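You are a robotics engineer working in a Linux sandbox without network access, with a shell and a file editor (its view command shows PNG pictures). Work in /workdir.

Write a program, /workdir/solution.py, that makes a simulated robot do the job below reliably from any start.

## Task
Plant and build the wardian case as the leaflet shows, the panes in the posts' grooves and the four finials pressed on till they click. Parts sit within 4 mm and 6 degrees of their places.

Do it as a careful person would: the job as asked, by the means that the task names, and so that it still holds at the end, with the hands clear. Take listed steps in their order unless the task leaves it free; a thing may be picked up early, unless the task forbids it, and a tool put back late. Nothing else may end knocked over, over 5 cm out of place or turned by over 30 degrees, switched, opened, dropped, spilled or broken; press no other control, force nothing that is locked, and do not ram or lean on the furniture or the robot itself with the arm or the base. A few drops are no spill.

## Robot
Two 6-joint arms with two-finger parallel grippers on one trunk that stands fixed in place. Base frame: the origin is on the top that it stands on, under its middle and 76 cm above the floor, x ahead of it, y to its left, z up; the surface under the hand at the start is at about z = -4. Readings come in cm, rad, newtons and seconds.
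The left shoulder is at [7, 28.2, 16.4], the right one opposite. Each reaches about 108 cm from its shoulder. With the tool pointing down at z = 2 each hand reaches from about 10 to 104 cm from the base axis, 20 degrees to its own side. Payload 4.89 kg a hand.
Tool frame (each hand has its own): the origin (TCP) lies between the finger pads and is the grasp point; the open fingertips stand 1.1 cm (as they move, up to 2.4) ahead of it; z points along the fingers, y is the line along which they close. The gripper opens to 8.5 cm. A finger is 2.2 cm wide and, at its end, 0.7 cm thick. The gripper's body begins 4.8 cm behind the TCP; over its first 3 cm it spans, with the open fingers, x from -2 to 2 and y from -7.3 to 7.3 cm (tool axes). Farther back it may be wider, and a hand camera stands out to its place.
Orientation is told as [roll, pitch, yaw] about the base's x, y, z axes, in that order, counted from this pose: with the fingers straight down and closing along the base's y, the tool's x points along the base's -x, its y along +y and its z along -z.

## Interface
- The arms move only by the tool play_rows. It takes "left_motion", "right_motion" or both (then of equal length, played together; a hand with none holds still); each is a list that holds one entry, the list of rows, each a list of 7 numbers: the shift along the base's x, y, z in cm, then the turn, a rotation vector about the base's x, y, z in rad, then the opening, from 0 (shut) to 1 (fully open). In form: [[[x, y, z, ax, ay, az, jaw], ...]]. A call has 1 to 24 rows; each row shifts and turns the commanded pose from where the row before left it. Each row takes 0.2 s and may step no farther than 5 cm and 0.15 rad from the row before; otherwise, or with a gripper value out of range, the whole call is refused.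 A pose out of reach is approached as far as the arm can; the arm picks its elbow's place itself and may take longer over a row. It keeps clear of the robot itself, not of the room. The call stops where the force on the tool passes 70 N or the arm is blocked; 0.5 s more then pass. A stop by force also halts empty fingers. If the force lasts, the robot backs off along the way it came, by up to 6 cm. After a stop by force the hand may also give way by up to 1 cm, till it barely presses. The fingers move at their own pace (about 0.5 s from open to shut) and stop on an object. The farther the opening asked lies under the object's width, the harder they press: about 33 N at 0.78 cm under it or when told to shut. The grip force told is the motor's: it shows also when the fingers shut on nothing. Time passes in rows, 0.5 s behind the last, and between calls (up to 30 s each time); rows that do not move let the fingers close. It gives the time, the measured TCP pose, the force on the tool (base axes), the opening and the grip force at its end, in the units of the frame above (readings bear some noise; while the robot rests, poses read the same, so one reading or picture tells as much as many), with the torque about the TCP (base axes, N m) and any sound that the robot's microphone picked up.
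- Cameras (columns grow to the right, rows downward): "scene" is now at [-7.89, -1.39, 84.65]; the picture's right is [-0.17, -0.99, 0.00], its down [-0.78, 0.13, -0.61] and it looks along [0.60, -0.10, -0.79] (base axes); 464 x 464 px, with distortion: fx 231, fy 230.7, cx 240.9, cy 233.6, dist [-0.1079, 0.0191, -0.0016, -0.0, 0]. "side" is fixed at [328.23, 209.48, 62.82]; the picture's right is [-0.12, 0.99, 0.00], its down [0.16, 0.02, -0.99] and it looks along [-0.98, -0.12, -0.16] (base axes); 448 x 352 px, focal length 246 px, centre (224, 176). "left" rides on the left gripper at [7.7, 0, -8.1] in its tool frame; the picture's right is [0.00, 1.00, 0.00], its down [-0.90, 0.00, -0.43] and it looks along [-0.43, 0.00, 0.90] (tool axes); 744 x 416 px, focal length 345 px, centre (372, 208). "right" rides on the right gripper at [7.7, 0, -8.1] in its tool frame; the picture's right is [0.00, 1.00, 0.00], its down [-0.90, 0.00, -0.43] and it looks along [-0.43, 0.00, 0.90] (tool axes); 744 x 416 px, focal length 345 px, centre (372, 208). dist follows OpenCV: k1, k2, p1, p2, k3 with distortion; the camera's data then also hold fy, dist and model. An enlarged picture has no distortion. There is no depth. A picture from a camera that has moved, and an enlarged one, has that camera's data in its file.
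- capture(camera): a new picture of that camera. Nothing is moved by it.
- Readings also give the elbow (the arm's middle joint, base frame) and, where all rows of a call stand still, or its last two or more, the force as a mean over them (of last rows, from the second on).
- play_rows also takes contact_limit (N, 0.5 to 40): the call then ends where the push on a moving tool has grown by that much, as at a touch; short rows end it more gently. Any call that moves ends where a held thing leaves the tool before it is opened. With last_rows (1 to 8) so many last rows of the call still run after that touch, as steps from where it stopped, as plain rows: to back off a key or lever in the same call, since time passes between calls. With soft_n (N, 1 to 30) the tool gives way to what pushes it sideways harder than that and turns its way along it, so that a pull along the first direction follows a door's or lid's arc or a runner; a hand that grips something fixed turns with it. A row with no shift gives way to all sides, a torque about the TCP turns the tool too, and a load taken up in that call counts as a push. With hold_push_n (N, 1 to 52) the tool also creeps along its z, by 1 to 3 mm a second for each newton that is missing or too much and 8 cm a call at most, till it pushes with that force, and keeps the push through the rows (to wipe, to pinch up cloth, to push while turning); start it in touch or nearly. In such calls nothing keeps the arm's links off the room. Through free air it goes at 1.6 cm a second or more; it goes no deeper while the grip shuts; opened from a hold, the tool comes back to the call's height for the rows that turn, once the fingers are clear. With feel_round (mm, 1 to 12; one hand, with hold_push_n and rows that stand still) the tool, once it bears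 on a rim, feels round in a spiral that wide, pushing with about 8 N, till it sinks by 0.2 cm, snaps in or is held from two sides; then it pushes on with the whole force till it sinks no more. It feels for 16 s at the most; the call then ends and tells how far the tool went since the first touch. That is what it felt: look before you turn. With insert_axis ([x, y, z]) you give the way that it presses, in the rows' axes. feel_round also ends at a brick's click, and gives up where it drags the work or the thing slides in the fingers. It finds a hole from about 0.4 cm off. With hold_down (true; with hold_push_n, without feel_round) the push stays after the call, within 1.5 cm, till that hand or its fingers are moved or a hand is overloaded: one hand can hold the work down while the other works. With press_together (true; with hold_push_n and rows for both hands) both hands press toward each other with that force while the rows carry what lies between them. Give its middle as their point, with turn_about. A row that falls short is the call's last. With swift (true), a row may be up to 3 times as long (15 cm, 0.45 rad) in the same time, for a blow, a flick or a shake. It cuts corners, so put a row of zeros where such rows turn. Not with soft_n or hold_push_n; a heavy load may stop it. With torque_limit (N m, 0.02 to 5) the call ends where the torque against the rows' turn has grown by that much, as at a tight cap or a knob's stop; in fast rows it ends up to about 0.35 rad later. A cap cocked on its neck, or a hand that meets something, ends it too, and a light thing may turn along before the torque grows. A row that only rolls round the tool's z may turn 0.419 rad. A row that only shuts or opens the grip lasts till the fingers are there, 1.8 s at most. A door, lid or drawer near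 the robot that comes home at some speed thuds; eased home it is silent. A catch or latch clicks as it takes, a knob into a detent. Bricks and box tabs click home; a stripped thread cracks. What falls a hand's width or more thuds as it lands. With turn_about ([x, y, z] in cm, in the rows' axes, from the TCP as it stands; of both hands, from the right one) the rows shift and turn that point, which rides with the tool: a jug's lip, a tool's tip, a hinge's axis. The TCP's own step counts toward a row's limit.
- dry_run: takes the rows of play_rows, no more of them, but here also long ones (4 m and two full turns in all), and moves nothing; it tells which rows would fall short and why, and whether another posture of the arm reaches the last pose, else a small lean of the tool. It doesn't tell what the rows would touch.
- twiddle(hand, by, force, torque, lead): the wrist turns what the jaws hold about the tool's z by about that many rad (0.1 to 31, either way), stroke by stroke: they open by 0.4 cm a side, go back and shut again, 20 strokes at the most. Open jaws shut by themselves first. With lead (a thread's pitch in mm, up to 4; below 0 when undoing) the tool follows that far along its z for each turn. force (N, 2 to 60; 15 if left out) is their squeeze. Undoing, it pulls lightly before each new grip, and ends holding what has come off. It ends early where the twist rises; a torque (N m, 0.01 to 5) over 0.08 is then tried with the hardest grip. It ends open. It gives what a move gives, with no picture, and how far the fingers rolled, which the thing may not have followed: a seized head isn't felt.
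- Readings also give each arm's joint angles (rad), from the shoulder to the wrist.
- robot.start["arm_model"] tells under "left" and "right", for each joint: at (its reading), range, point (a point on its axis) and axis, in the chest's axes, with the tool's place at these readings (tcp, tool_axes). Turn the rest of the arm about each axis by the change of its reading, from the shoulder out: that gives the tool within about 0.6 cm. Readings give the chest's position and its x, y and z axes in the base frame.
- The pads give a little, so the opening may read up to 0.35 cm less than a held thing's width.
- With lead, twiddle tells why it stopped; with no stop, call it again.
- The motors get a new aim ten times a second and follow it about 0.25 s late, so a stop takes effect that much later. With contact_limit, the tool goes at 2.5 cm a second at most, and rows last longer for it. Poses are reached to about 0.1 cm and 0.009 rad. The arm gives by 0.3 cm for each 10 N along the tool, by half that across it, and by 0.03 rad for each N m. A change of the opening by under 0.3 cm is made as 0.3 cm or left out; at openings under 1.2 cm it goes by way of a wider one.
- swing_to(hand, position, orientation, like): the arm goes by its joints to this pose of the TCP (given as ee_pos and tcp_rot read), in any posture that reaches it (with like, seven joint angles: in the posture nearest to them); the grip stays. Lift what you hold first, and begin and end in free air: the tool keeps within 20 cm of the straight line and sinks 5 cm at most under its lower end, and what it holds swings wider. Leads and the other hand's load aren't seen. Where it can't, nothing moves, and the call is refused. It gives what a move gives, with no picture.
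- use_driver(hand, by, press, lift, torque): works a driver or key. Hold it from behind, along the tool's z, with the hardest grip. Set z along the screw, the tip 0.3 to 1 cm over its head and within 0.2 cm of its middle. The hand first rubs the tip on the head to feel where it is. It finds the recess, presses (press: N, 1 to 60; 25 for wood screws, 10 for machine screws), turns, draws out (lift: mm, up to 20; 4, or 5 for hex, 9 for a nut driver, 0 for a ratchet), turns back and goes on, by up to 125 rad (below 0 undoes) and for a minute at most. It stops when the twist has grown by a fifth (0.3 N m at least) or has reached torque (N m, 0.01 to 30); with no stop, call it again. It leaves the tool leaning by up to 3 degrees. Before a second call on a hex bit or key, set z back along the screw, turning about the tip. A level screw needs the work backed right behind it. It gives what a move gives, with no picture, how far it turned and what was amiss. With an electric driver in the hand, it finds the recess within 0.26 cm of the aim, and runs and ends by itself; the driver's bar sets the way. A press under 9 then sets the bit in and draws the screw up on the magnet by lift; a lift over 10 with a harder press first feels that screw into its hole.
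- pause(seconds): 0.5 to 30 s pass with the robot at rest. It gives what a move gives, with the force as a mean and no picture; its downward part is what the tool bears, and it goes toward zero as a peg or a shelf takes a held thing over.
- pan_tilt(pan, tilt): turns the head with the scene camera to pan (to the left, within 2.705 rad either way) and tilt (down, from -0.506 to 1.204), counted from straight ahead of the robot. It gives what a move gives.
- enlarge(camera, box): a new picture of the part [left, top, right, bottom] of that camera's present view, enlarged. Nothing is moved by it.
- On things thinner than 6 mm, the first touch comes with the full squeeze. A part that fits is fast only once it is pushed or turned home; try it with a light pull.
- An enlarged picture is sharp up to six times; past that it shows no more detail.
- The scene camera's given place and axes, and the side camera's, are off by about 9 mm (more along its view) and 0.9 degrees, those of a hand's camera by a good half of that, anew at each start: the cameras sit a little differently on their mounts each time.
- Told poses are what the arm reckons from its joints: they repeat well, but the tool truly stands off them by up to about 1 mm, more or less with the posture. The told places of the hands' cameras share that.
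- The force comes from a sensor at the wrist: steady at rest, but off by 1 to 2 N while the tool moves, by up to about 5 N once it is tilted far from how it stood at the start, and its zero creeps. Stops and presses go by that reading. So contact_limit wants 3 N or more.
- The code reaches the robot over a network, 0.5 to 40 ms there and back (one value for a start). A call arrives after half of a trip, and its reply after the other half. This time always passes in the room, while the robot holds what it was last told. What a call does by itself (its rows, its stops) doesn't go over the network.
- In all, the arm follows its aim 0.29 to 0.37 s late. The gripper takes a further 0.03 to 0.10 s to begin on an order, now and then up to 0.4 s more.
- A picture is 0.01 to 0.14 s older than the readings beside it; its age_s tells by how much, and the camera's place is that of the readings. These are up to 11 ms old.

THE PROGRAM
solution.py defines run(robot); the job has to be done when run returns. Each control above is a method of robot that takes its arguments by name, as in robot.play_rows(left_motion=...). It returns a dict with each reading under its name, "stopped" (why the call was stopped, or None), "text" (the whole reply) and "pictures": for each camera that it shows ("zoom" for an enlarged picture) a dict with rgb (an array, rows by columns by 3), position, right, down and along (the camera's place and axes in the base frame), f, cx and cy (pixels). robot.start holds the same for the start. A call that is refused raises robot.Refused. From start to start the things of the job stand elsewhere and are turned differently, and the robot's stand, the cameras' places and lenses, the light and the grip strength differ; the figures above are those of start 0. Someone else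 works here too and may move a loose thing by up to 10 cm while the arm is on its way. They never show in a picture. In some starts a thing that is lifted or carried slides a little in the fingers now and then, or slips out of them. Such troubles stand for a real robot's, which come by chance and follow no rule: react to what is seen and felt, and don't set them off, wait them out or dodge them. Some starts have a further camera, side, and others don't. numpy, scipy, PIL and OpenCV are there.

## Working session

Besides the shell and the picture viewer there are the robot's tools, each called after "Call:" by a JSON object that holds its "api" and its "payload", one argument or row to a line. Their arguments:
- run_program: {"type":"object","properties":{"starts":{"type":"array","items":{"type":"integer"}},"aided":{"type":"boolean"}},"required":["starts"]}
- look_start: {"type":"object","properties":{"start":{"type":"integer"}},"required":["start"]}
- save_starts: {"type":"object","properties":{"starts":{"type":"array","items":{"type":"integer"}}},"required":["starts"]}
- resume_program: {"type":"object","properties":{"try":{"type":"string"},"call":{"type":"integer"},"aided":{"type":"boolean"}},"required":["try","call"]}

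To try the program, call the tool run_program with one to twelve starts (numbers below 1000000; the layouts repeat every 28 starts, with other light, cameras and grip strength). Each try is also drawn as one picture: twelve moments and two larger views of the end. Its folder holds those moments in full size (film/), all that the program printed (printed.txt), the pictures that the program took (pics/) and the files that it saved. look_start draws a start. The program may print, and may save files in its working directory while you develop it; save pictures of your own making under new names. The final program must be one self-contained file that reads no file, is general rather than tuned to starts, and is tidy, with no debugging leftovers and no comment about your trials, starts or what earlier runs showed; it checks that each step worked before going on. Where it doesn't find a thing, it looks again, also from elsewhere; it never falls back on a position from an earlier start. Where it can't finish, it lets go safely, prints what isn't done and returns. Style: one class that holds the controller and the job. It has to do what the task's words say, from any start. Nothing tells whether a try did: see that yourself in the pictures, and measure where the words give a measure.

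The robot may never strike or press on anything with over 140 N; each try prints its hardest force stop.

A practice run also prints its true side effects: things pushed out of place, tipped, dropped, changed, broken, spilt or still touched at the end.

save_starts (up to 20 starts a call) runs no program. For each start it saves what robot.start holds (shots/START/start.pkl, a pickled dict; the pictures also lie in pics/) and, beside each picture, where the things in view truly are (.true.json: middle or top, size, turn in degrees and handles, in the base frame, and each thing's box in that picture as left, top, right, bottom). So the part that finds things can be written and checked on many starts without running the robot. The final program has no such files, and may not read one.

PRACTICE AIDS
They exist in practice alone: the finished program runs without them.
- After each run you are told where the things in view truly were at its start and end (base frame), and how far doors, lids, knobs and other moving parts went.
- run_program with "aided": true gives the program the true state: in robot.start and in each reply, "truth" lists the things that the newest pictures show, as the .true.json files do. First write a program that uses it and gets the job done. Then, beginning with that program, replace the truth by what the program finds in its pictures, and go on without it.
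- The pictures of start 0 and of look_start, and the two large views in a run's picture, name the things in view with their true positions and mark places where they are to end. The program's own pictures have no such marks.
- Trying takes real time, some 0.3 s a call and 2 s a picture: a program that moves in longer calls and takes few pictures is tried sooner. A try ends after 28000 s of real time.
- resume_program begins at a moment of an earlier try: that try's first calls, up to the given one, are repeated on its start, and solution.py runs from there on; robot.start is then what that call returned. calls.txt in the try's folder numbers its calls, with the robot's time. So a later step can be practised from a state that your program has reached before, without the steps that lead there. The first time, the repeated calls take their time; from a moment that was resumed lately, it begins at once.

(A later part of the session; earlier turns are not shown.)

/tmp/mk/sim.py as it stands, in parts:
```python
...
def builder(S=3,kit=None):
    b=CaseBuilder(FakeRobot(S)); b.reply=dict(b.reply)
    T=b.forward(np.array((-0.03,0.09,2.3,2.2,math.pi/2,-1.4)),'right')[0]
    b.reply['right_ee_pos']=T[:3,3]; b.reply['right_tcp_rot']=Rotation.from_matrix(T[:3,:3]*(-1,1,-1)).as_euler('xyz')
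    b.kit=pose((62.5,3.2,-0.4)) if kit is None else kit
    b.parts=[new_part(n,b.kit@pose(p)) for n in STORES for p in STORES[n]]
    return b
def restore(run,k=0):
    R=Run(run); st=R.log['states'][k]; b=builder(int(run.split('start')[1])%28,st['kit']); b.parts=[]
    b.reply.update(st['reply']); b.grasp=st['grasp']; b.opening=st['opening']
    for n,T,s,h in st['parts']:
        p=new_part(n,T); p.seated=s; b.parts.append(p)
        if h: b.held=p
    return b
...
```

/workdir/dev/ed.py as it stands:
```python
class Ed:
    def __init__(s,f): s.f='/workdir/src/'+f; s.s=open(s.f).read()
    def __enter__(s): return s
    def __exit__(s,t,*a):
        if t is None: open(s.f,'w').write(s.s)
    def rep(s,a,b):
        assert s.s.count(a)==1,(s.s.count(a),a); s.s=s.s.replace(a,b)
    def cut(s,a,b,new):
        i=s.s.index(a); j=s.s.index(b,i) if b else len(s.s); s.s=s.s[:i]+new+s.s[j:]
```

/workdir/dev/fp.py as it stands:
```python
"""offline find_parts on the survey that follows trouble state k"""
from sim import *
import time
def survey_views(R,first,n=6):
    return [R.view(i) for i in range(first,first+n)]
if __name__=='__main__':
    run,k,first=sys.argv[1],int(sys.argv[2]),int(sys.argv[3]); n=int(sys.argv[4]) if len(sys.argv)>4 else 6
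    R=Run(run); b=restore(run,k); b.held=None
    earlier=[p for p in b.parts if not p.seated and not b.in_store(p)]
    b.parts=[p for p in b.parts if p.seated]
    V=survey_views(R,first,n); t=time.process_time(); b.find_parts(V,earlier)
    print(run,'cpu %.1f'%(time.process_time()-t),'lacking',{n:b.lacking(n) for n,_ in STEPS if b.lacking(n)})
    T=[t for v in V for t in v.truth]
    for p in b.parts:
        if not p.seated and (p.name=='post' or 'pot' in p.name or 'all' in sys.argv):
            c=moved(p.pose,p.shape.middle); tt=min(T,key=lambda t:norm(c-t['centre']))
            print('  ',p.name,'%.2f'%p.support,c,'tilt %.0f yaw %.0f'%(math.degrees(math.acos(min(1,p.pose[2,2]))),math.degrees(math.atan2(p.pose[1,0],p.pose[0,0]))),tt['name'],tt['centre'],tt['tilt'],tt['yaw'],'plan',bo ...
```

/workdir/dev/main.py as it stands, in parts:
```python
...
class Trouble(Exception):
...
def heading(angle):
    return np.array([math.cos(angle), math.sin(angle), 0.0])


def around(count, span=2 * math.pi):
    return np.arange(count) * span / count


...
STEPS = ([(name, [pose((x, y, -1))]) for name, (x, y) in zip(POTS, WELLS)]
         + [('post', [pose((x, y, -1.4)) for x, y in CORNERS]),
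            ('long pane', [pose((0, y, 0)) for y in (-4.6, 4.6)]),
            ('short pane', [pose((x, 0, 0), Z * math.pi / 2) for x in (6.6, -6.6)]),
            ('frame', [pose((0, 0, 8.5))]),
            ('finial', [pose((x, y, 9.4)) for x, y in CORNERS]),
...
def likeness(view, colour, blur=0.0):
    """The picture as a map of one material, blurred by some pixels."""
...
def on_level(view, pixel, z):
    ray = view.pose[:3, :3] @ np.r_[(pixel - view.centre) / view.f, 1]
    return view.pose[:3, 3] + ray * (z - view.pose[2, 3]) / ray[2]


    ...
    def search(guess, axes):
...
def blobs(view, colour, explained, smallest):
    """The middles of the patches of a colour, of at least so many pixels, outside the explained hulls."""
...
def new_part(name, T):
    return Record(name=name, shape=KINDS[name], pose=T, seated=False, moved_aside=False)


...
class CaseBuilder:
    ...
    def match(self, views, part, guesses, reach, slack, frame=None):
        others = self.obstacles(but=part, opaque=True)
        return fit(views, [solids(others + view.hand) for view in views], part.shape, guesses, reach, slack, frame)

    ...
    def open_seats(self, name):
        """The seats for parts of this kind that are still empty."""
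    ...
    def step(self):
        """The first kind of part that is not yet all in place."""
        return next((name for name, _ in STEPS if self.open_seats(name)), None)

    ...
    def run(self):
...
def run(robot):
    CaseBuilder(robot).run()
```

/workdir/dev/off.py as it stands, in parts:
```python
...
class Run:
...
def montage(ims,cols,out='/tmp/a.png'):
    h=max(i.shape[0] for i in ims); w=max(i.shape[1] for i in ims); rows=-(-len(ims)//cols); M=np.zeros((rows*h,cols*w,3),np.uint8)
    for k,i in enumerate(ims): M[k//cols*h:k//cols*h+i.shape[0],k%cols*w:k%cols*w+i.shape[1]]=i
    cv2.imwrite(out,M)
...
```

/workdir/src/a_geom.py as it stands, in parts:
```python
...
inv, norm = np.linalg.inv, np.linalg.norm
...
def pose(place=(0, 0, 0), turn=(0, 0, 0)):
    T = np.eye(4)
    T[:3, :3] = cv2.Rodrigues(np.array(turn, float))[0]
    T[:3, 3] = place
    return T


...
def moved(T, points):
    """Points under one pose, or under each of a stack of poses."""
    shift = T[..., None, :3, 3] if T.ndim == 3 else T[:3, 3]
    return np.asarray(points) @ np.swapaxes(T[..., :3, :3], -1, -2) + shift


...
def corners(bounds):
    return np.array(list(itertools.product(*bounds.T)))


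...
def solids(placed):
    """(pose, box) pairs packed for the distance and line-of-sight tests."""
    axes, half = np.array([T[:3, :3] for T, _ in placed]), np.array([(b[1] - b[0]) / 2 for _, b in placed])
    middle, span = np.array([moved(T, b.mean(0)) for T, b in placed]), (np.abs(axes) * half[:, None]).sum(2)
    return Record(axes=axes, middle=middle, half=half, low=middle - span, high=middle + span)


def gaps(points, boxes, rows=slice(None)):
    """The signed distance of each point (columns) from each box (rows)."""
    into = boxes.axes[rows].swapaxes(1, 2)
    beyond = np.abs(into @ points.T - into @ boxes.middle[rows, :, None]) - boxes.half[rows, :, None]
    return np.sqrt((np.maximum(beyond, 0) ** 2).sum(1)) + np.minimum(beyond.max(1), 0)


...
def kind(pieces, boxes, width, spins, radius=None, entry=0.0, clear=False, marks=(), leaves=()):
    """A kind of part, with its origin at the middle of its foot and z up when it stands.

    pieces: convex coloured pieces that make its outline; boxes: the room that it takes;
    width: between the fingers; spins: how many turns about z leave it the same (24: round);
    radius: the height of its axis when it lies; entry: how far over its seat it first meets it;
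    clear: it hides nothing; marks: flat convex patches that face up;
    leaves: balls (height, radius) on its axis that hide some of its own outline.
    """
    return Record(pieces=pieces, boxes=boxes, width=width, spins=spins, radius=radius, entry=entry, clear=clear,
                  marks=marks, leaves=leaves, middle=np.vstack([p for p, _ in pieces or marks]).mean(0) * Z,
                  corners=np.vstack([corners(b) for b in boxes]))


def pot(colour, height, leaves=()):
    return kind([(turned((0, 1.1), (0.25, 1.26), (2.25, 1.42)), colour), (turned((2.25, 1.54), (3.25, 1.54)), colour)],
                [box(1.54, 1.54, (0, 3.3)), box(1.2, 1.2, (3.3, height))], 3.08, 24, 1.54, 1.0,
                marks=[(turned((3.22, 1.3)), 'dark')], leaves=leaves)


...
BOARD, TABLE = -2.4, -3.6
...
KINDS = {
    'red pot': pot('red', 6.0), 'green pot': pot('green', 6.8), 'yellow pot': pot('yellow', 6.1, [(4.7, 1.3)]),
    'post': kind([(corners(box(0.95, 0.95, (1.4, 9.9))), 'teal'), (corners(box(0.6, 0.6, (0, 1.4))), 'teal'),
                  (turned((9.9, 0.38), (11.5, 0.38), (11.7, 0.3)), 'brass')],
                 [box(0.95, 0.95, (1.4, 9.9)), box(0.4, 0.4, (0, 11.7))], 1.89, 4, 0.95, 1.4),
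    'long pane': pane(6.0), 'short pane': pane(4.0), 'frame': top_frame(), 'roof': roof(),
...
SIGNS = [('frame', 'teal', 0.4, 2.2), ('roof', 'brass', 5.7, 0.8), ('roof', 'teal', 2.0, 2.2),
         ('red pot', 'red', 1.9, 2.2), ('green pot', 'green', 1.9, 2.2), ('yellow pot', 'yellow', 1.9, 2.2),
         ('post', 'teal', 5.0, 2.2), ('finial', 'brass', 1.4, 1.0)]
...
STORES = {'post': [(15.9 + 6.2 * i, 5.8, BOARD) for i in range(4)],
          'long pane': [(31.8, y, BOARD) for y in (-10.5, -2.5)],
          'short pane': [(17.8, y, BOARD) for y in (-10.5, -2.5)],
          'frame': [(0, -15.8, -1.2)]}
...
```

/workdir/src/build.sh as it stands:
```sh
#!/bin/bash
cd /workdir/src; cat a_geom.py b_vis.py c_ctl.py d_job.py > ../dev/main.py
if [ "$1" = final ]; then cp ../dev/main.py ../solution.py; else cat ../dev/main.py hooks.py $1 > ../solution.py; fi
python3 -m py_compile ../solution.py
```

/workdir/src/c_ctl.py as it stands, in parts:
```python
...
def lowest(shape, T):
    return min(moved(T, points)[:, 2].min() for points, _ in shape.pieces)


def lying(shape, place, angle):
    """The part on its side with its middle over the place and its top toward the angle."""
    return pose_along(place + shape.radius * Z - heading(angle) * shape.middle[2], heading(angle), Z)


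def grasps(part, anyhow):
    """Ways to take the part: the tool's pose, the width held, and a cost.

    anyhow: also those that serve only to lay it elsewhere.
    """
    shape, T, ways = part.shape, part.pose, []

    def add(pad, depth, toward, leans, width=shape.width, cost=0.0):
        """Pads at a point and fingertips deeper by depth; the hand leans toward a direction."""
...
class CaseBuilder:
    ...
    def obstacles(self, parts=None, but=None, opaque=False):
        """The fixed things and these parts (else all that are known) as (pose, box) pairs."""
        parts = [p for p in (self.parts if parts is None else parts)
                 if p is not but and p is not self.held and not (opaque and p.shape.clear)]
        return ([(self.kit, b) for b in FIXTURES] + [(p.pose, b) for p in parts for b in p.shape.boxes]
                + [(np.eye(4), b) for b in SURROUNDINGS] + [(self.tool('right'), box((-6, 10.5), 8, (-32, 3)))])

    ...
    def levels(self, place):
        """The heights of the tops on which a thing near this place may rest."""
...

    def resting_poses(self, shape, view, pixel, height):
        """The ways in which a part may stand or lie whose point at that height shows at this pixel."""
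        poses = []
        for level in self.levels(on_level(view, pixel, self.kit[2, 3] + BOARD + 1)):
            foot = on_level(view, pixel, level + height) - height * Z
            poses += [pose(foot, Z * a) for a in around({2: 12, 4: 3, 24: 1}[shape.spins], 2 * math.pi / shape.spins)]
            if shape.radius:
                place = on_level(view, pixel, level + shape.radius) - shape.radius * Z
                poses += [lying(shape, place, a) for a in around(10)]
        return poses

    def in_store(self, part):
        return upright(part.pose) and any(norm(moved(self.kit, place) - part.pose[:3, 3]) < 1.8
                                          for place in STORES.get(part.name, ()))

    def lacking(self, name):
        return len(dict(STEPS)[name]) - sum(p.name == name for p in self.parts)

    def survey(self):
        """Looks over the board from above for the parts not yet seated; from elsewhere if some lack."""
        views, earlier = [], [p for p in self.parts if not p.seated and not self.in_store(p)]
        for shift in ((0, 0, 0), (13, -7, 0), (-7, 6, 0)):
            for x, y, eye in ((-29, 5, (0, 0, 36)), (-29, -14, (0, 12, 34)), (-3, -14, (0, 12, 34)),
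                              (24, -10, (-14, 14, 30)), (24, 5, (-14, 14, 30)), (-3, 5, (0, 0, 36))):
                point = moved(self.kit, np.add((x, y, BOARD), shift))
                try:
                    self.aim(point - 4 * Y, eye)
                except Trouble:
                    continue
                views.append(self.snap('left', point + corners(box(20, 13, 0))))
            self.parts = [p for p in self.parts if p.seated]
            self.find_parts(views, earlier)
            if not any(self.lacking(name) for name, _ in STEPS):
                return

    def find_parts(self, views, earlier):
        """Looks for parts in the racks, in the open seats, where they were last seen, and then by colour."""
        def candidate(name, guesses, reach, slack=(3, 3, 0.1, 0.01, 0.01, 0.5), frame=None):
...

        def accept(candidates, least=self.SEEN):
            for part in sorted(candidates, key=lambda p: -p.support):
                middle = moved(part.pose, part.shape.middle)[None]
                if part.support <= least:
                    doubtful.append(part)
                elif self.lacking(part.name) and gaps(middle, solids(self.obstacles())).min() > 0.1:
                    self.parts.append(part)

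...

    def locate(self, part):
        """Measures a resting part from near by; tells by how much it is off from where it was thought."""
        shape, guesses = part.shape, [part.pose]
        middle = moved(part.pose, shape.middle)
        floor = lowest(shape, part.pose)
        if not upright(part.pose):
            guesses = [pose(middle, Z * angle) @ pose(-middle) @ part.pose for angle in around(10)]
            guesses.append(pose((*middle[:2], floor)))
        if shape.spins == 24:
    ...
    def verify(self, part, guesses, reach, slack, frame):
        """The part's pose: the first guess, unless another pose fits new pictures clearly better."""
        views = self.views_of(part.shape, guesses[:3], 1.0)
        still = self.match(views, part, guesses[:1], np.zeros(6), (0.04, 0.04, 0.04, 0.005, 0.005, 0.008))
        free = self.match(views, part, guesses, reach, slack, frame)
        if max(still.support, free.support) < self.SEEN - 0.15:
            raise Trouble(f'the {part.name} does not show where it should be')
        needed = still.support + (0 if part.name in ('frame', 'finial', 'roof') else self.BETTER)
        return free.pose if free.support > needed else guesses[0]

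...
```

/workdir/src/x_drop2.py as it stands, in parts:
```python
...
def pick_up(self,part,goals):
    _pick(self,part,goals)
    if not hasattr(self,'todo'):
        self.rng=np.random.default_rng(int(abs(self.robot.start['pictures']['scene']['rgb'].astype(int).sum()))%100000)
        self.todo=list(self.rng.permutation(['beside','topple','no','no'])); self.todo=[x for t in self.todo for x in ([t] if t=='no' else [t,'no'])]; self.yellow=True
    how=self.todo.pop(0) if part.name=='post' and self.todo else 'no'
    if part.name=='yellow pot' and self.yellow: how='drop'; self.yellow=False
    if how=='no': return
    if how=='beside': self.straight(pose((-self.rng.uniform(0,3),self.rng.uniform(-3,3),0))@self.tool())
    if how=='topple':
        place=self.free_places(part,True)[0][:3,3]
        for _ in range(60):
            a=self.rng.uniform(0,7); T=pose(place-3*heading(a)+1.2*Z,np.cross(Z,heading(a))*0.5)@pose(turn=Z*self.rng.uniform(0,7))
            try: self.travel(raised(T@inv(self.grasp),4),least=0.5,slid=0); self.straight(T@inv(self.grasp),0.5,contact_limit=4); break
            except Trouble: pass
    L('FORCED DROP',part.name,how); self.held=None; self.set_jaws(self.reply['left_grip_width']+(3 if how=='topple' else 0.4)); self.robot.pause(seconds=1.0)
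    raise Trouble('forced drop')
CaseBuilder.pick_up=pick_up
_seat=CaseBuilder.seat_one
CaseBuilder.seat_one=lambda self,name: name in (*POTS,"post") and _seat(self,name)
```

```bash
cd /workdir/dev; export OMP_NUM_THREADS=1 OPENBLAS_NUM_THREADS=1; cat > e16.py <<'EOF'
from ed import Ed
with Ed('a_geom.py') as e:
    e.cut("    return Record(pieces=pieces, boxes=boxes","def pot(",
'''    top = max(points[:, 2].max() for points, _ in pieces or marks)
    return Record(pieces=pieces, boxes=boxes, width=width, spins=spins, radius=radius, entry=entry, clear=clear,
                  marks=marks, leaves=leaves, middle=top / 2 * Z, corners=np.vstack([corners(b) for b in boxes]))


''')
with Ed('c_ctl.py') as e:
    e.cut("        def accept(candidates, least=self.SEEN):","    def locate(self, part):",
'''        def accept(candidates, least=self.SURE):
            for part in sorted(candidates, key=lambda p: -p.support):
                middle = moved(part.pose, part.shape.middle)[None]
                if part.support <= least:
                    doubtful.append(part)
                elif self.lacking(part.name) and gaps(middle, solids(self.obstacles())).min() > 0.1:
                    self.parts.append(part)

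        doubtful = []
        for name in filter(self.lacking, STORES):
            reach, slack = (0.7, 0.7, 0, 0, 0, 0), (0.5, 0.5, 0.1, 0.05, 0.05, 0.02)
            if name == 'frame':      # it lies loose on its battens
                reach, slack = (2.5, 2.5, 0, 0, 0, 0.2), (3, 3, 0.1, 0.02, 0.02, 0.3)
            elif name == 'post':      # it may lean in its socket
                reach, slack = (0.3, 0.3, 0, 0.2, 0.2, 0), (0.4, 0.4, 0.1, 0.15, 0.15, 0.02)
            accept([candidate(name, [T], reach, slack, T) for T in (self.kit @ pose(p) for p in STORES[name])])
        name = self.step()
        if name and self.lacking(name):
            accept([candidate(name, [seat], (0.3, 0.3, 0.6, 0, 0, 0), (0.3, 0.3, 0.5, 0.05, 0.05, 0.02))
                    for seat in self.open_seats(name)])
        accept([candidate(p.name, [p.pose], (0.5, 0.5, 0, 0, 0, 0.1)) for p in earlier
                if min(abs(lowest(p.shape, p.pose) - z) for z in self.levels(p.pose[:3, 3])) < 0.3])
        for name, colour, height, spread in SIGNS:
            shape, tried, candidates = KINDS[name], [], []
            for view in views if self.lacking(name) else ():
                explained = [moved(p.pose, corners(b + np.array([[-0.3], [0.3]])))
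                             for p in self.parts for b in p.shape.boxes]
                for pixel in blobs(view, colour, explained, 0.6 * (view.f / 36) ** 2):
                    guesses = self.resting_poses(shape, view, pixel, height)
                    place = on_level(view, pixel, self.kit[2, 3] + BOARD + 1)
                    if guesses and all(norm(place - other) > 1.0 for other in tried):
                        tried.append(place)
                        turn = 0.35 if shape.radius else 0.14
                        candidates.append(candidate(name, guesses, (spread, spread, 0, 0, 0, turn)))
            accept(candidates)
        accept(list(doubtful), self.SEEN)

''')
    e.rep("(24, -10, (-14, 14, 30)), (24, 5, (-14, 14, 30)), (-3, 5, (0, 0, 36))):","(24, -10, (-14, 14, 30)), (24, 5, (-14, 14, 30)), (-3, 5, (0, 0, 36)),\n                              (-3, 3, (-18, 14, 30))):")
    e.rep("if max(still.support, free.support) < self.SEEN - 0.15:","if max(still.support, free.support) < self.SEEN - 0.05:")
EOF
python3 e16.py && ../src/build.sh; python3 - <<'EOF'
from off import *
import re
print({k:v.middle[2] for k,v in KINDS.items()})
for s in (170,171,173,174,177,178,179):
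    R=Run('027_start%d'%s); L=open(R.dir+'/log.txt').read().split('\n'); k=-1; out=[]
    for l in L:
        if 'TROUBLE' in l: k+=1
        if 'FORCED' in l: how=l.split()[-1]
        m=re.search(r'survey call (\d+)',l)
        if m and k>=0: out.append((k,how,next(i for i,v in enumerate(R.log['views']) if v['call']>int(m[1]))))
    print(s,out[:5])
EOF
```

```text
{'red pot': np.float64(1.625), 'green pot': np.float64(1.625), 'yellow pot': np.float64(1.625), 'post': np.float64(5.85), 'long pane': np.float64(4.2), 'short pane': np.float64(4.2), 'frame': np.float64(0.4), 'roof': np.float64(3.2), 'finial': np.float64(1.35), 'pin': np.float64(0.5), 'plinth': np.float64(0.0)}Traceback (most recent call last):
  File "<stdin>", line 10, in <module>
NameError: name 'how' is not defined. Did you mean: 'pow'?
```

```bash
cd /workdir/dev; export OMP_NUM_THREADS=1 OPENBLAS_NUM_THREADS=1; cat > surv.py <<'EOF'
from off import *
import re
for s in sys.argv[1:]:
    R=Run(s); L=open(R.dir+'/log.txt').read().split('\n'); k=-1; out=[]; how=''
    for l in L:
        if 'TROUBLE' in l: k+=1
        if 'FORCED' in l: how=l.split()[-1]
        m=re.search(r'survey call (\d+)',l)
        if m and k>=0: out.append((k,how,next(i for i,v in enumerate(R.log['views']) if v['call']>int(m[1])))); how=''
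    print(s,out[:5])
EOF
python3 surv.py 027_start{170,171,173,174,177,178,179}
```

```text
027_start170 [(0, '', 30), (1, 'drop', 38), (2, 'topple', 58)]
027_start171 [(0, 'drop', 31), (1, 'beside', 51), (2, 'topple', 69)]
027_start173 [(0, 'drop', 35), (1, 'topple', 49), (2, '', 56)]
027_start174 [(0, 'drop', 35), (1, 'beside', 55), (2, 'topple', 75), (3, '', 82), (4, '', 89)]
027_start177 [(0, 'drop', 33), (1, 'topple', 47), (2, '', 54), (3, '', 61), (4, '', 68)]
027_start178 [(0, 'drop', 31), (1, 'beside', 45), (2, 'topple', 65)]
027_start179 [(0, '', 30), (1, 'drop', 38), (2, 'topple', 58), (3, 'beside', 78), (4, '', 92)]
```

```bash
cd /workdir/dev; export OMP_NUM_THREADS=1 OPENBLAS_NUM_THREADS=1; sed -i "s/if not p.seated and (p.name=='post' or 'pot' in p.name or 'all' in sys.argv):/if not p.seated and not b.in_store(p) and (p.name=='post' or 'pot' in p.name or 'all' in sys.argv):/; s/'tilt %.0f yaw %.0f'%(math.degrees(math.acos(min(1,p.pose\[2,2\]))),math.degrees(math.atan2(p.pose\[1,0\],p.pose\[0,0\])))/p.pose[:3,2]/" fp.py; (python3 fp.py 027_start170 2 58; python3 fp.py 027_start171 2 69; python3 fp.py 027_start173 1 49; python3 fp.py 027_start174 2 75) > /tmp/o1 2>&1 & (python3 fp.py 027_start177 1 47; python3 fp.py 027_start178 2 65; python3 fp.py 027_start179 2 58;  python3 fp.py 027_start171 1 51) > /tmp/o2 2>&1; wait; cat /tmp/o1 /tmp/o2
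```

```text
027_start170 cpu 10.0 lacking {}
   post 0.57 [110.85   3.67   1.9 ] [ 0. -0.  1.] corner post [97.0, 9.0, 3.1] 0 -180.0 plan False
027_start171 cpu 8.6 lacking {}
   post 0.45 [56.06  7.46  4.  ] [ 0.   -0.03  1.  ] potted peperomia [59.0, 3.1, 1.7] 0 -150.0 plan True
027_start173 cpu 10.2 lacking {}
   post 0.86 [43.31  7.35 -1.81] [-0.92 -0.38 -0.  ] corner post [43.4, 7.3, -1.8] 90 -150.0 plan False
027_start174 cpu 8.5 lacking {}
   post 0.66 [50.11  8.7  -1.83] [ 0.98 -0.21  0.  ] corner post [49.8, 8.8, -1.0] 78 167.0 plan False
027_start177 cpu 10.2 lacking {}
   post 0.89 [49.12 -4.63 -1.9 ] [ 0.96 -0.26  0.  ] corner post [49.0, -4.5, -1.8] 90 29.0 plan True
027_start178 cpu 4.6 lacking {}
   post 0.71 [43.61  6.44 -1.94] [-0.04 -1.    0.  ] corner post [43.7, 6.4, -1.8] 90 -76.0 plan True
027_start179 cpu 11.5 lacking {}
   post 0.79 [44.49 10.2  -1.88] [ 0.09  1.   -0.  ] corner post [44.5, 10.3, -1.8] 90 -98.0 plan True
027_start171 cpu 3.0 lacking {}
```

```bash
cd /workdir/dev; export OMP_NUM_THREADS=1 OPENBLAS_NUM_THREADS=1; python3 - <<'EOF'
from off import *
R=Run('027_start171'); v=R.view(69); R2=Run('027_start170'); v2=R2.view(62)
ims=[v.rgb[...,::-1].copy(),np.uint8(255*likeness(v,'teal'))[...,None].repeat(3,2),v2.rgb[...,::-1].copy(),np.uint8(255*likeness(v2,'teal'))[...,None].repeat(3,2)]
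montage(ims,2)
EOF
```

```text
(no output)
```

View /tmp/a.png

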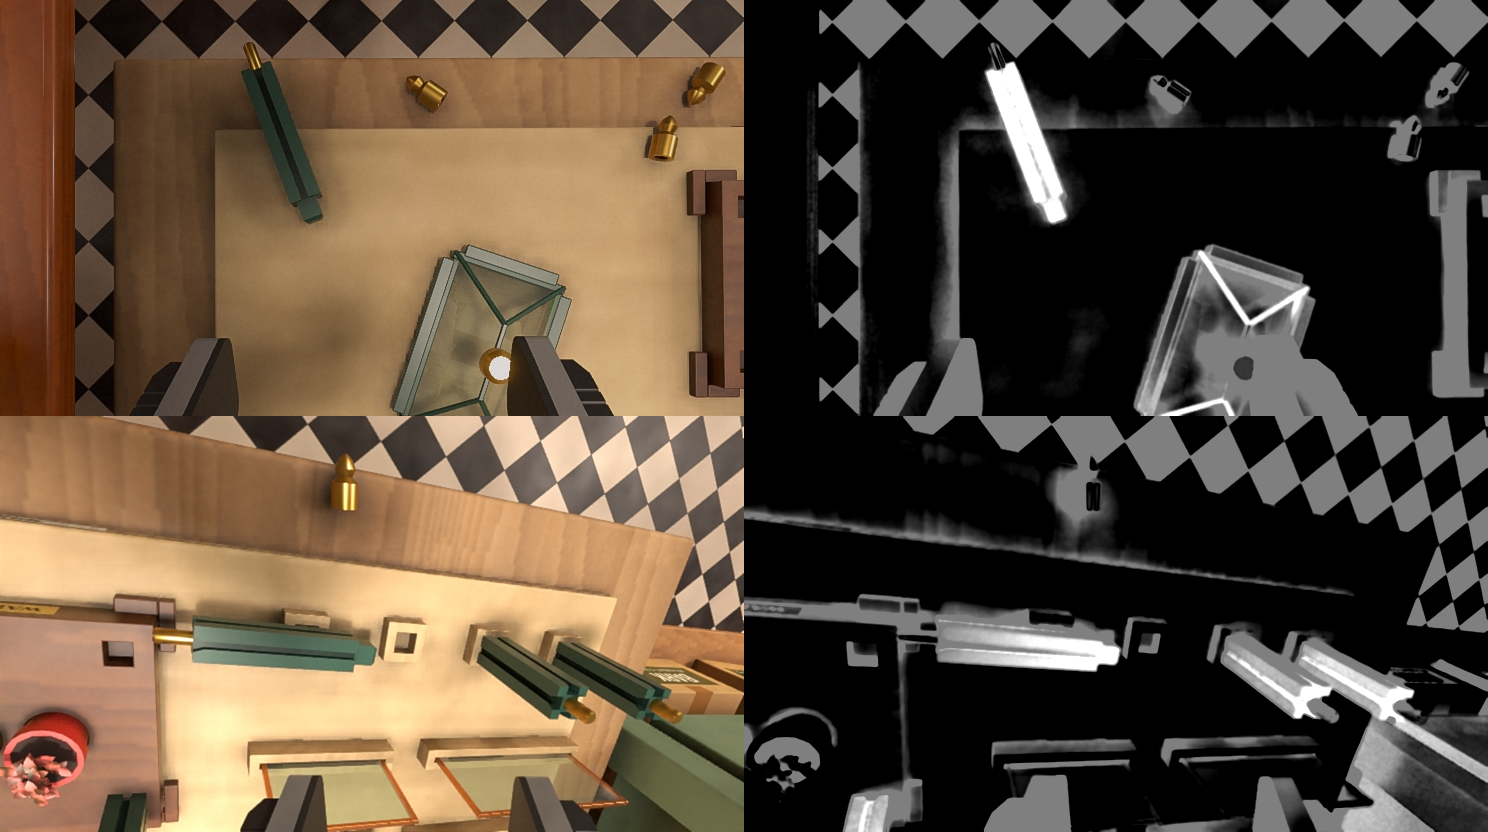

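```bash
cd /workdir/dev; export OMP_NUM_THREADS=1 OPENBLAS_NUM_THREADS=1; python3 - <<'EOF'
from sim import *
R=Run('027_start171'); b=restore('027_start171',2); b.held=None; b.parts=[p for p in b.parts if p.seated]
v=R.view(69); sh=KINDS['post']
for px in blobs(v,'teal',[],0.6*(v.f/36)**2):
    G=b.resting_poses(sh,v,px,5.0); print(px,len(G),on_level(v,px,-1.8))
    if px[0]<350:
        p=new_part('post',G[0])
        for g in G:
            r=b.match([v],p,[g],(2.2,2.2,0,0,0,0.35),(3,3,0.1,0.01,0.01,0.5)); print('   %.2f'%r.support,moved(r.pose,sh.middle),r.pose[:3,2])
        r=b.match([v],p,G,(2.2,2.2,0,0,0,0.35),(3,3,0.1,0.01,0.01,0.5)); print('all %.2f'%r.support,moved(r.pose,sh.middle),r.pose[:3,2])
EOF
```

```text
[281.5 142. ] 26 [27.9  11.88 -1.8 ]
   0.31 [28.04 12.32  3.06] [0.01 0.   1.  ]
   0.32 [28.05 12.33  3.06] [0.01 0.   1.  ]
   0.18 [28.61 10.29  3.07] [0.01 0.   1.  ]
   0.21 [27.89 13.89 -1.83] [1. 0. 0.]
   0.06 [25.66 12.66 -1.83] [0.53 0.85 0.  ]
   0.19 [28.29 12.62 -1.85] [-0.15  0.99 -0.  ]
   0.92 [27.85 12.5  -1.88] [-0.35  0.94 -0.  ]
   0.82 [27.74 12.79 -1.86] [-0.35  0.94 -0.  ]
   0.24 [30.25 13.89 -1.83] [-1.   -0.01  0.  ]
   0.06 [26.53 14.15 -1.83] [-0.58 -0.81 -0.  ]
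   0.21 [28.53 10.96 -1.83] [ 0.21 -0.98 -0.  ]
   0.67 [27.99 12.11 -1.85] [ 0.35 -0.94  0.  ]
   0.30 [28.51 10.98 -1.82] [ 0.42 -0.91 -0.  ]
   0.35 [27.82 12.77  1.87] [0.01 0.   1.  ]
   0.35 [27.82 12.77  1.87] [0.01 0.   1.  ]
   0.22 [27.65 12.49  1.87] [0. 0. 1.]
   0.05 [30.45 12.7  -3.03] [ 0.99 -0.13  0.  ]
   0.09 [24.85 13.04 -3.03] [ 0.46  0.89 -0.  ]
   0.68 [27.54 12.88 -3.03] [-0.32  0.95 -0.  ]
   0.94 [27.6  12.91 -3.01] [-0.34  0.94  0.  ]
   0.94 [27.6  12.91 -3.01] [-0.34  0.94  0.  ]
   0.06 [28.92 14.17 -3.03] [-0.92  0.39  0.  ]
   0.07 [25.57 13.56 -3.03] [-0.56 -0.83 -0.  ]
   0.29 [27.77 11.26 -3.03] [ 0.22 -0.98 -0.  ]
   0.71 [27.81 12.34 -3.02] [ 0.35 -0.94 -0.  ]
   0.32 [28.38 11.23 -3.03] [ 0.41 -0.91 -0.  ]
all 0.94 [27.6  12.91 -3.01] [-0.34  0.94  0.  ]
[508. 288.] 13 [41.8   2.78 -1.8 ]
[453. 406.] 13 [38.35 -4.45 -1.8 ]
[407.5 390. ] 13 [35.56 -3.45 -1.8 ]
```

```bash
cd /workdir/dev; export OMP_NUM_THREADS=1 OPENBLAS_NUM_THREADS=1; cat > e17.py <<'EOF'
from ed import Ed
with Ed('c_ctl.py') as e:
    e.cut("    def resting_poses(self, shape, view, pixel, height):","    def in_store(","")
    e.rep('''def grasps(part, anyhow):''','''def resting_poses(shape, view, pixel, height, level):
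    """The ways in which a part may stand or lie on a level if its point at that height shows at this pixel."""
    foot = on_level(view, pixel, level + height) - height * Z
    poses = [pose(foot, Z * a) for a in around({2: 12, 4: 3, 24: 1}[shape.spins], 2 * math.pi / shape.spins)]
    if shape.radius:
        poses += [lying(shape, on_level(view, pixel, level + shape.radius) - shape.radius * Z, a) for a in around(10)]
    return poses


def grasps(part, anyhow):''')
    e.cut("        def accept(candidates, least=self.SURE):","        doubtful = []",
'''        def has_room(part):
            return gaps(moved(part.pose, part.shape.middle)[None], solids(self.obstacles())).min() > 0.1

        def accept(candidates, least=self.SURE):
            for part in sorted(candidates, key=lambda p: -p.support):
                if part.support <= least:
                    doubtful.append(part)
                elif self.lacking(part.name) and has_room(part):
                    self.parts.append(part)

''')
    e.cut("            shape, tried, candidates = KINDS[name], [], []","            accept(candidates)\n",
'''            shape, tried, candidates = KINDS[name], [], []
            reach = (spread, spread, 0, 0, 0, 0.35 if shape.radius else 0.14)
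            explained = [moved(p.pose, corners(b + np.array([[-0.3], [0.3]])))
                         for p in self.parts for b in p.shape.boxes]
            for view in views if self.lacking(name) else ():
                for pixel in blobs(view, colour, explained, 0.6 * (view.f / 36) ** 2):
                    place = on_level(view, pixel, self.kit[2, 3] + BOARD + 1)
                    if all(norm(place - other) > 1.0 for other in tried):
                        tried.append(place)
                        options = [candidate(name, resting_poses(shape, view, pixel, height, level), reach)
                                   for level in self.levels(place)]
                        candidates += sorted(filter(has_room, options), key=lambda p: -p.support)[:1]
''')
EOF
python3 e17.py && ../src/build.sh; cat > fp_all.py <<'EOF'
"""offline first survey on logged views: compare with what was found in the run"""
from sim import *
import multiprocessing as mp, time, re
def work(run):
    R=Run(run); b=builder(int(run.split('start')[1])%28,R.kit); b.parts=[]
    L=open(R.dir+'/log.txt').read(); c=int(re.search(r'survey call (\d+)',L)[1]); first=next(i for i,v in enumerate(R.log['views']) if v['call']>c)
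    V=[R.view(i) for i in range(first,first+6)]; t=time.process_time(); b.find_parts(V,[])
    T=[t for v in V for t in v.truth]; H={'post':5.85,'long pane':4.2,'short pane':4.2,'frame':0.4,'roof':3.2,'finial':1.35,'red pot':3.0,'green pot':3.4,'yellow pot':3.1}; bad=[]
    for p in b.parts:
        c=moved(p.pose,Z*H[p.name])-R.log['off']; tt=min(T,key=lambda t:norm(c-t['centre']))
        if norm(c-tt['centre'])>0.45 or p.support<0.62: bad.append('%s %.2f %s %s'%(p.name,p.support,c,(c-tt['centre']) if norm(c-tt['centre'])<3 else 'unlisted'))
    return '%s cpu %.0f %s %s'%(run,time.process_time()-t,{n:b.lacking(n) for n,_ in STEPS if b.lacking(n)},bad)
if __name__=='__main__':
    with mp.Pool(2) as p:
        for r in p.imap(work,[d.split('/')[-1] for a in sys.argv[1:] for d in sorted(glob.glob('/workdir/runs/%s_*'%a))]): print(r,flush=True)
EOF
python3 fp.py 027_start171 2 69; python3 fp_all.py 024 025 026
```

```text
027_start171 cpu 9.4 lacking {}
   post 0.92 [27.85 12.5  -1.88] [-0.35  0.94 -0.  ] corner post [27.9, 12.7, -1.8] 90 99.0 plan False
024_start1 cpu 78 {} ['green pot 0.75 [22.1   9.36  0.58] [ 0.4  -0.24  1.18]', 'finial 0.87 [36.56 14.7  -3.18] unlisted', 'yellow pot 0.57 [61.36 15.88 -0.9 ] [-0.04 -0.02  0.  ]']
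024_start13 cpu 55 {} ['finial 0.85 [ 75.13 -17.63  -2.06] unlisted', 'red pot 0.59 [34.78 14.38  0.18] [-0.02 -0.32  1.18]']
024_start14 cpu 54 {} []
024_start15 cpu 55 {} []
024_start18 cpu 67 {'finial': 1} []
024_start19 cpu 42 {} []
024_start21 cpu 70 {} ['finial 0.89 [74.73 -7.12 -2.01] unlisted']
024_start22 cpu 77 {} ['finial 0.93 [44.6  -0.21 -2.07] unlisted']
024_start23 cpu 63 {} ['yellow pot 0.61 [29.91 16.41 -0.9 ] [0.01 0.01 0.  ]']
024_start24 cpu 52 {} ['finial 0.54 [18.83 11.65 -3.25] unlisted']
024_start25 cpu 59 {} ['finial 0.78 [43.24 -7.44 -2.05] unlisted']
024_start27 cpu 39 {} []
025_start112 cpu 51 {} ['finial 0.88 [55.06 16.62 -3.18] unlisted']
025_start114 cpu 48 {} []
025_start115 cpu 74 {} ['finial 0.84 [36.85 15.75 -3.15] unlisted']
025_start116 cpu 63 {} []
Still running in the background as job /tmp/bash_jobs.1000/64a49717beac (pid 9204).
```

```bash
tail -n +19 /tmp/bash_jobs.1000/64a49717beac/stdout; cd /workdir; grep -m1 " parts " runs/024_start24/log.txt | cut -c1-500;  grep -m1 " parts " runs/024_start13/log.txt | cut -c1-500; grep -m1 " parts " runs/024_start1/log.txt | cut -c1-500; nproc; uptime
```

```text
025_start117 cpu 72 {} ['finial 0.63 [18.19  9.2  -3.25] unlisted']
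025_start118 cpu 79 {} ['finial 0.89 [45.91 15.35 -3.19] unlisted']
025_start120 cpu 59 {} ['finial 0.90 [44.85 -4.56 -2.04] unlisted']
025_start121 cpu 49 {} ['finial 0.82 [59.95 19.38 -2.06] [-0.05 -0.32  1.24]']
025_start123 cpu 82 {} []
025_start124 cpu 68 {} []
025_start132 cpu 85 {} []
025_start138 cpu 85 {} ['yellow pot 0.51 [35.12 -9.71  0.31] [ 0.02 -0.11  0.01]']
026_start141 cpu 77 {} ['finial 0.84 [36.59 14.72 -3.14] unlisted', 'yellow pot 0.59 [61.36 15.87 -0.89] [-0.04 -0.03  0.01]']
026_start143 cpu 79 {} []
026_start145 cpu 90 {} ['finial 0.78 [18.17  9.19 -3.25] unlisted']
026_start147 cpu 64 {} ['finial 0.87 [71.41 15.8  -3.28] unlisted']
026_start149 cpu 52 {} ['finial 0.84 [28.09 14.96 -2.06] unlisted']
  63.6 parts [('roof', [35.4, -0.9, 0.8]), ('red pot', [46.9, 5.6, -1.2]), ('green pot', [47.4, 16.3, -2.4]), ('yellow pot', [24.7, 15.6, -2.4]), ('finial', [50.7, -15.3, -2.0]), ('finial', [50.6, 10.8, -2.0]), ('finial', [61.9, 13.1, -2.1]), ('finial', [19.0, 12.0, -3.3])] lacking {}
  64.6 parts [('roof', [34.2, -4.6, 0.8]), ('red pot', [34.9, 14.3, -1.2]), ('green pot', [21.8, 3.8, -2.4]), ('yellow pot', [47.4, 4.6, -1.1]), ('finial', [51.6, 1.5, -2.0]), ('finial', [75.5, -17.8, -2.0]), ('finial', [43.6, -5.5, -2.1]), ('finial', [23.2, 17.3, -3.2])] lacking {}
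 144.6 parts [('roof', [37.0, -2.8, 0.7]), ('red pot', [22.1, 0.8, -2.4]), ('green pot', [21.7, 9.5, -2.4]), ('yellow pot', [61.4, 15.8, -2.3]), ('finial', [47.4, -2.4, -2.1]), ('finial', [74.1, 12.2, -2.1]), ('finial', [47.0, -14.0, -2.1]), ('finial', [36.6, 14.4, -3.2])] lacking {}
2
 13:32:24 up 13:18,  0 users,  load average: 2.64, 2.48, 2.55
```

```bash
sleep 240; tail -n +32 /tmp/bash_jobs.1000/64a49717beac/stdout; cat /tmp/bash_jobs.1000/64a49717beac/rc; ps aux --sort=-%cpu | head -5 | cut -c1-150
```

```text
026_start151 cpu 64 {} []
026_start153 cpu 57 {} ['finial 0.89 [ 75.1  -17.61  -2.02] unlisted', 'red pot 0.60 [34.76 14.7  -0.99] [-0.04  0.    0.01]']
026_start157 cpu 73 {} []
026_start159 cpu 71 {} ['finial 0.89 [47.3  -4.47 -1.99] unlisted']
026_start160 cpu 63 {} ['finial 0.80 [57.55 21.97 -3.16] unlisted']
026_start162 cpu 64 {} ['finial 0.76 [44.56 -0.18 -2.01] unlisted']
USER       PID %CPU %MEM    VSZ   RSS TTY      STAT START   TIME COMMAND
root      6290  1.7  0.0      0     0 ?        I    09:41   4:05 [kdamond.0]
```

```bash
sleep 45; cd /workdir/dev; export OMP_NUM_THREADS=1 OPENBLAS_NUM_THREADS=1; python3 - <<'EOF'
import fp_all, main, time, collections
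from main import *
old=main.fit; S=collections.defaultdict(lambda:[0,0,0])
def f(views,b,shape,g,*a):
    t=time.process_time(); r=old(views,b,shape,g,*a); k=[n for n,v in KINDS.items() if v is shape][0]; S[k][0]+=1; S[k][1]+=len(g); S[k][2]+=time.process_time()-t; return r
main.fit=f
print(fp_all.work('025_start132'))
for k,v in S.items(): print(k,v[0],v[1],'%.1f'%v[2])
EOF
grep -h cpu ../runs/025_*/log.txt | tr '\n' ' '; grep -h -A1 "survey call 2[0-9]$" ../runs/025_start132/log.txt | cut -c1-60
```

```text
025_start132 cpu 67 {} []
post 4 4 0.5
long pane 2 2 0.3
short pane 2 2 0.4
frame 1 1 0.7
red pot 3 23 2.2
roof 18 216 46.0
green pot 2 22 3.4
yellow pot 10 110 8.4
finial 15 165 5.0
 997.9 cpu 117.089947079 1074.0 cpu 110.493639015 1017.8 cpu 137.450646938  991.1 cpu 123.77422547100001 1117.4 cpu 139.994576435 1050.1 cpu 134.501706702 1088.3 cpu 123.822856309 1012.0 cpu 120.719133101 1068.4 cpu 139.804453787 1038.2 cpu 124.549754549  969.5 cpu 125.186423793  998.7 cpu 128.61403092   43.8 survey call 23
  62.8 parts [('roof', [38.9, 4.2, 0.7]), ('red pot', [29.1,
```

```bash
cd /workdir/src; python3 - <<'EOF'
s=open('x_drop2.py').read()
s=s.replace("['beside','topple','no','no']","['topple' if self.rng.random()<0.6 else 'beside','no','no','no']").replace("self.yellow=True","self.yellow=False")
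s=s[:s.index('_seat=CaseBuilder')]
s=s.replace("place-3*heading(a)+1.2*Z","place-4.5*heading(a)+0.8*Z")
open('x_drop3.py','w').write(s)
EOF
./build.sh x_drop3.py
```

```text
(no output)
```

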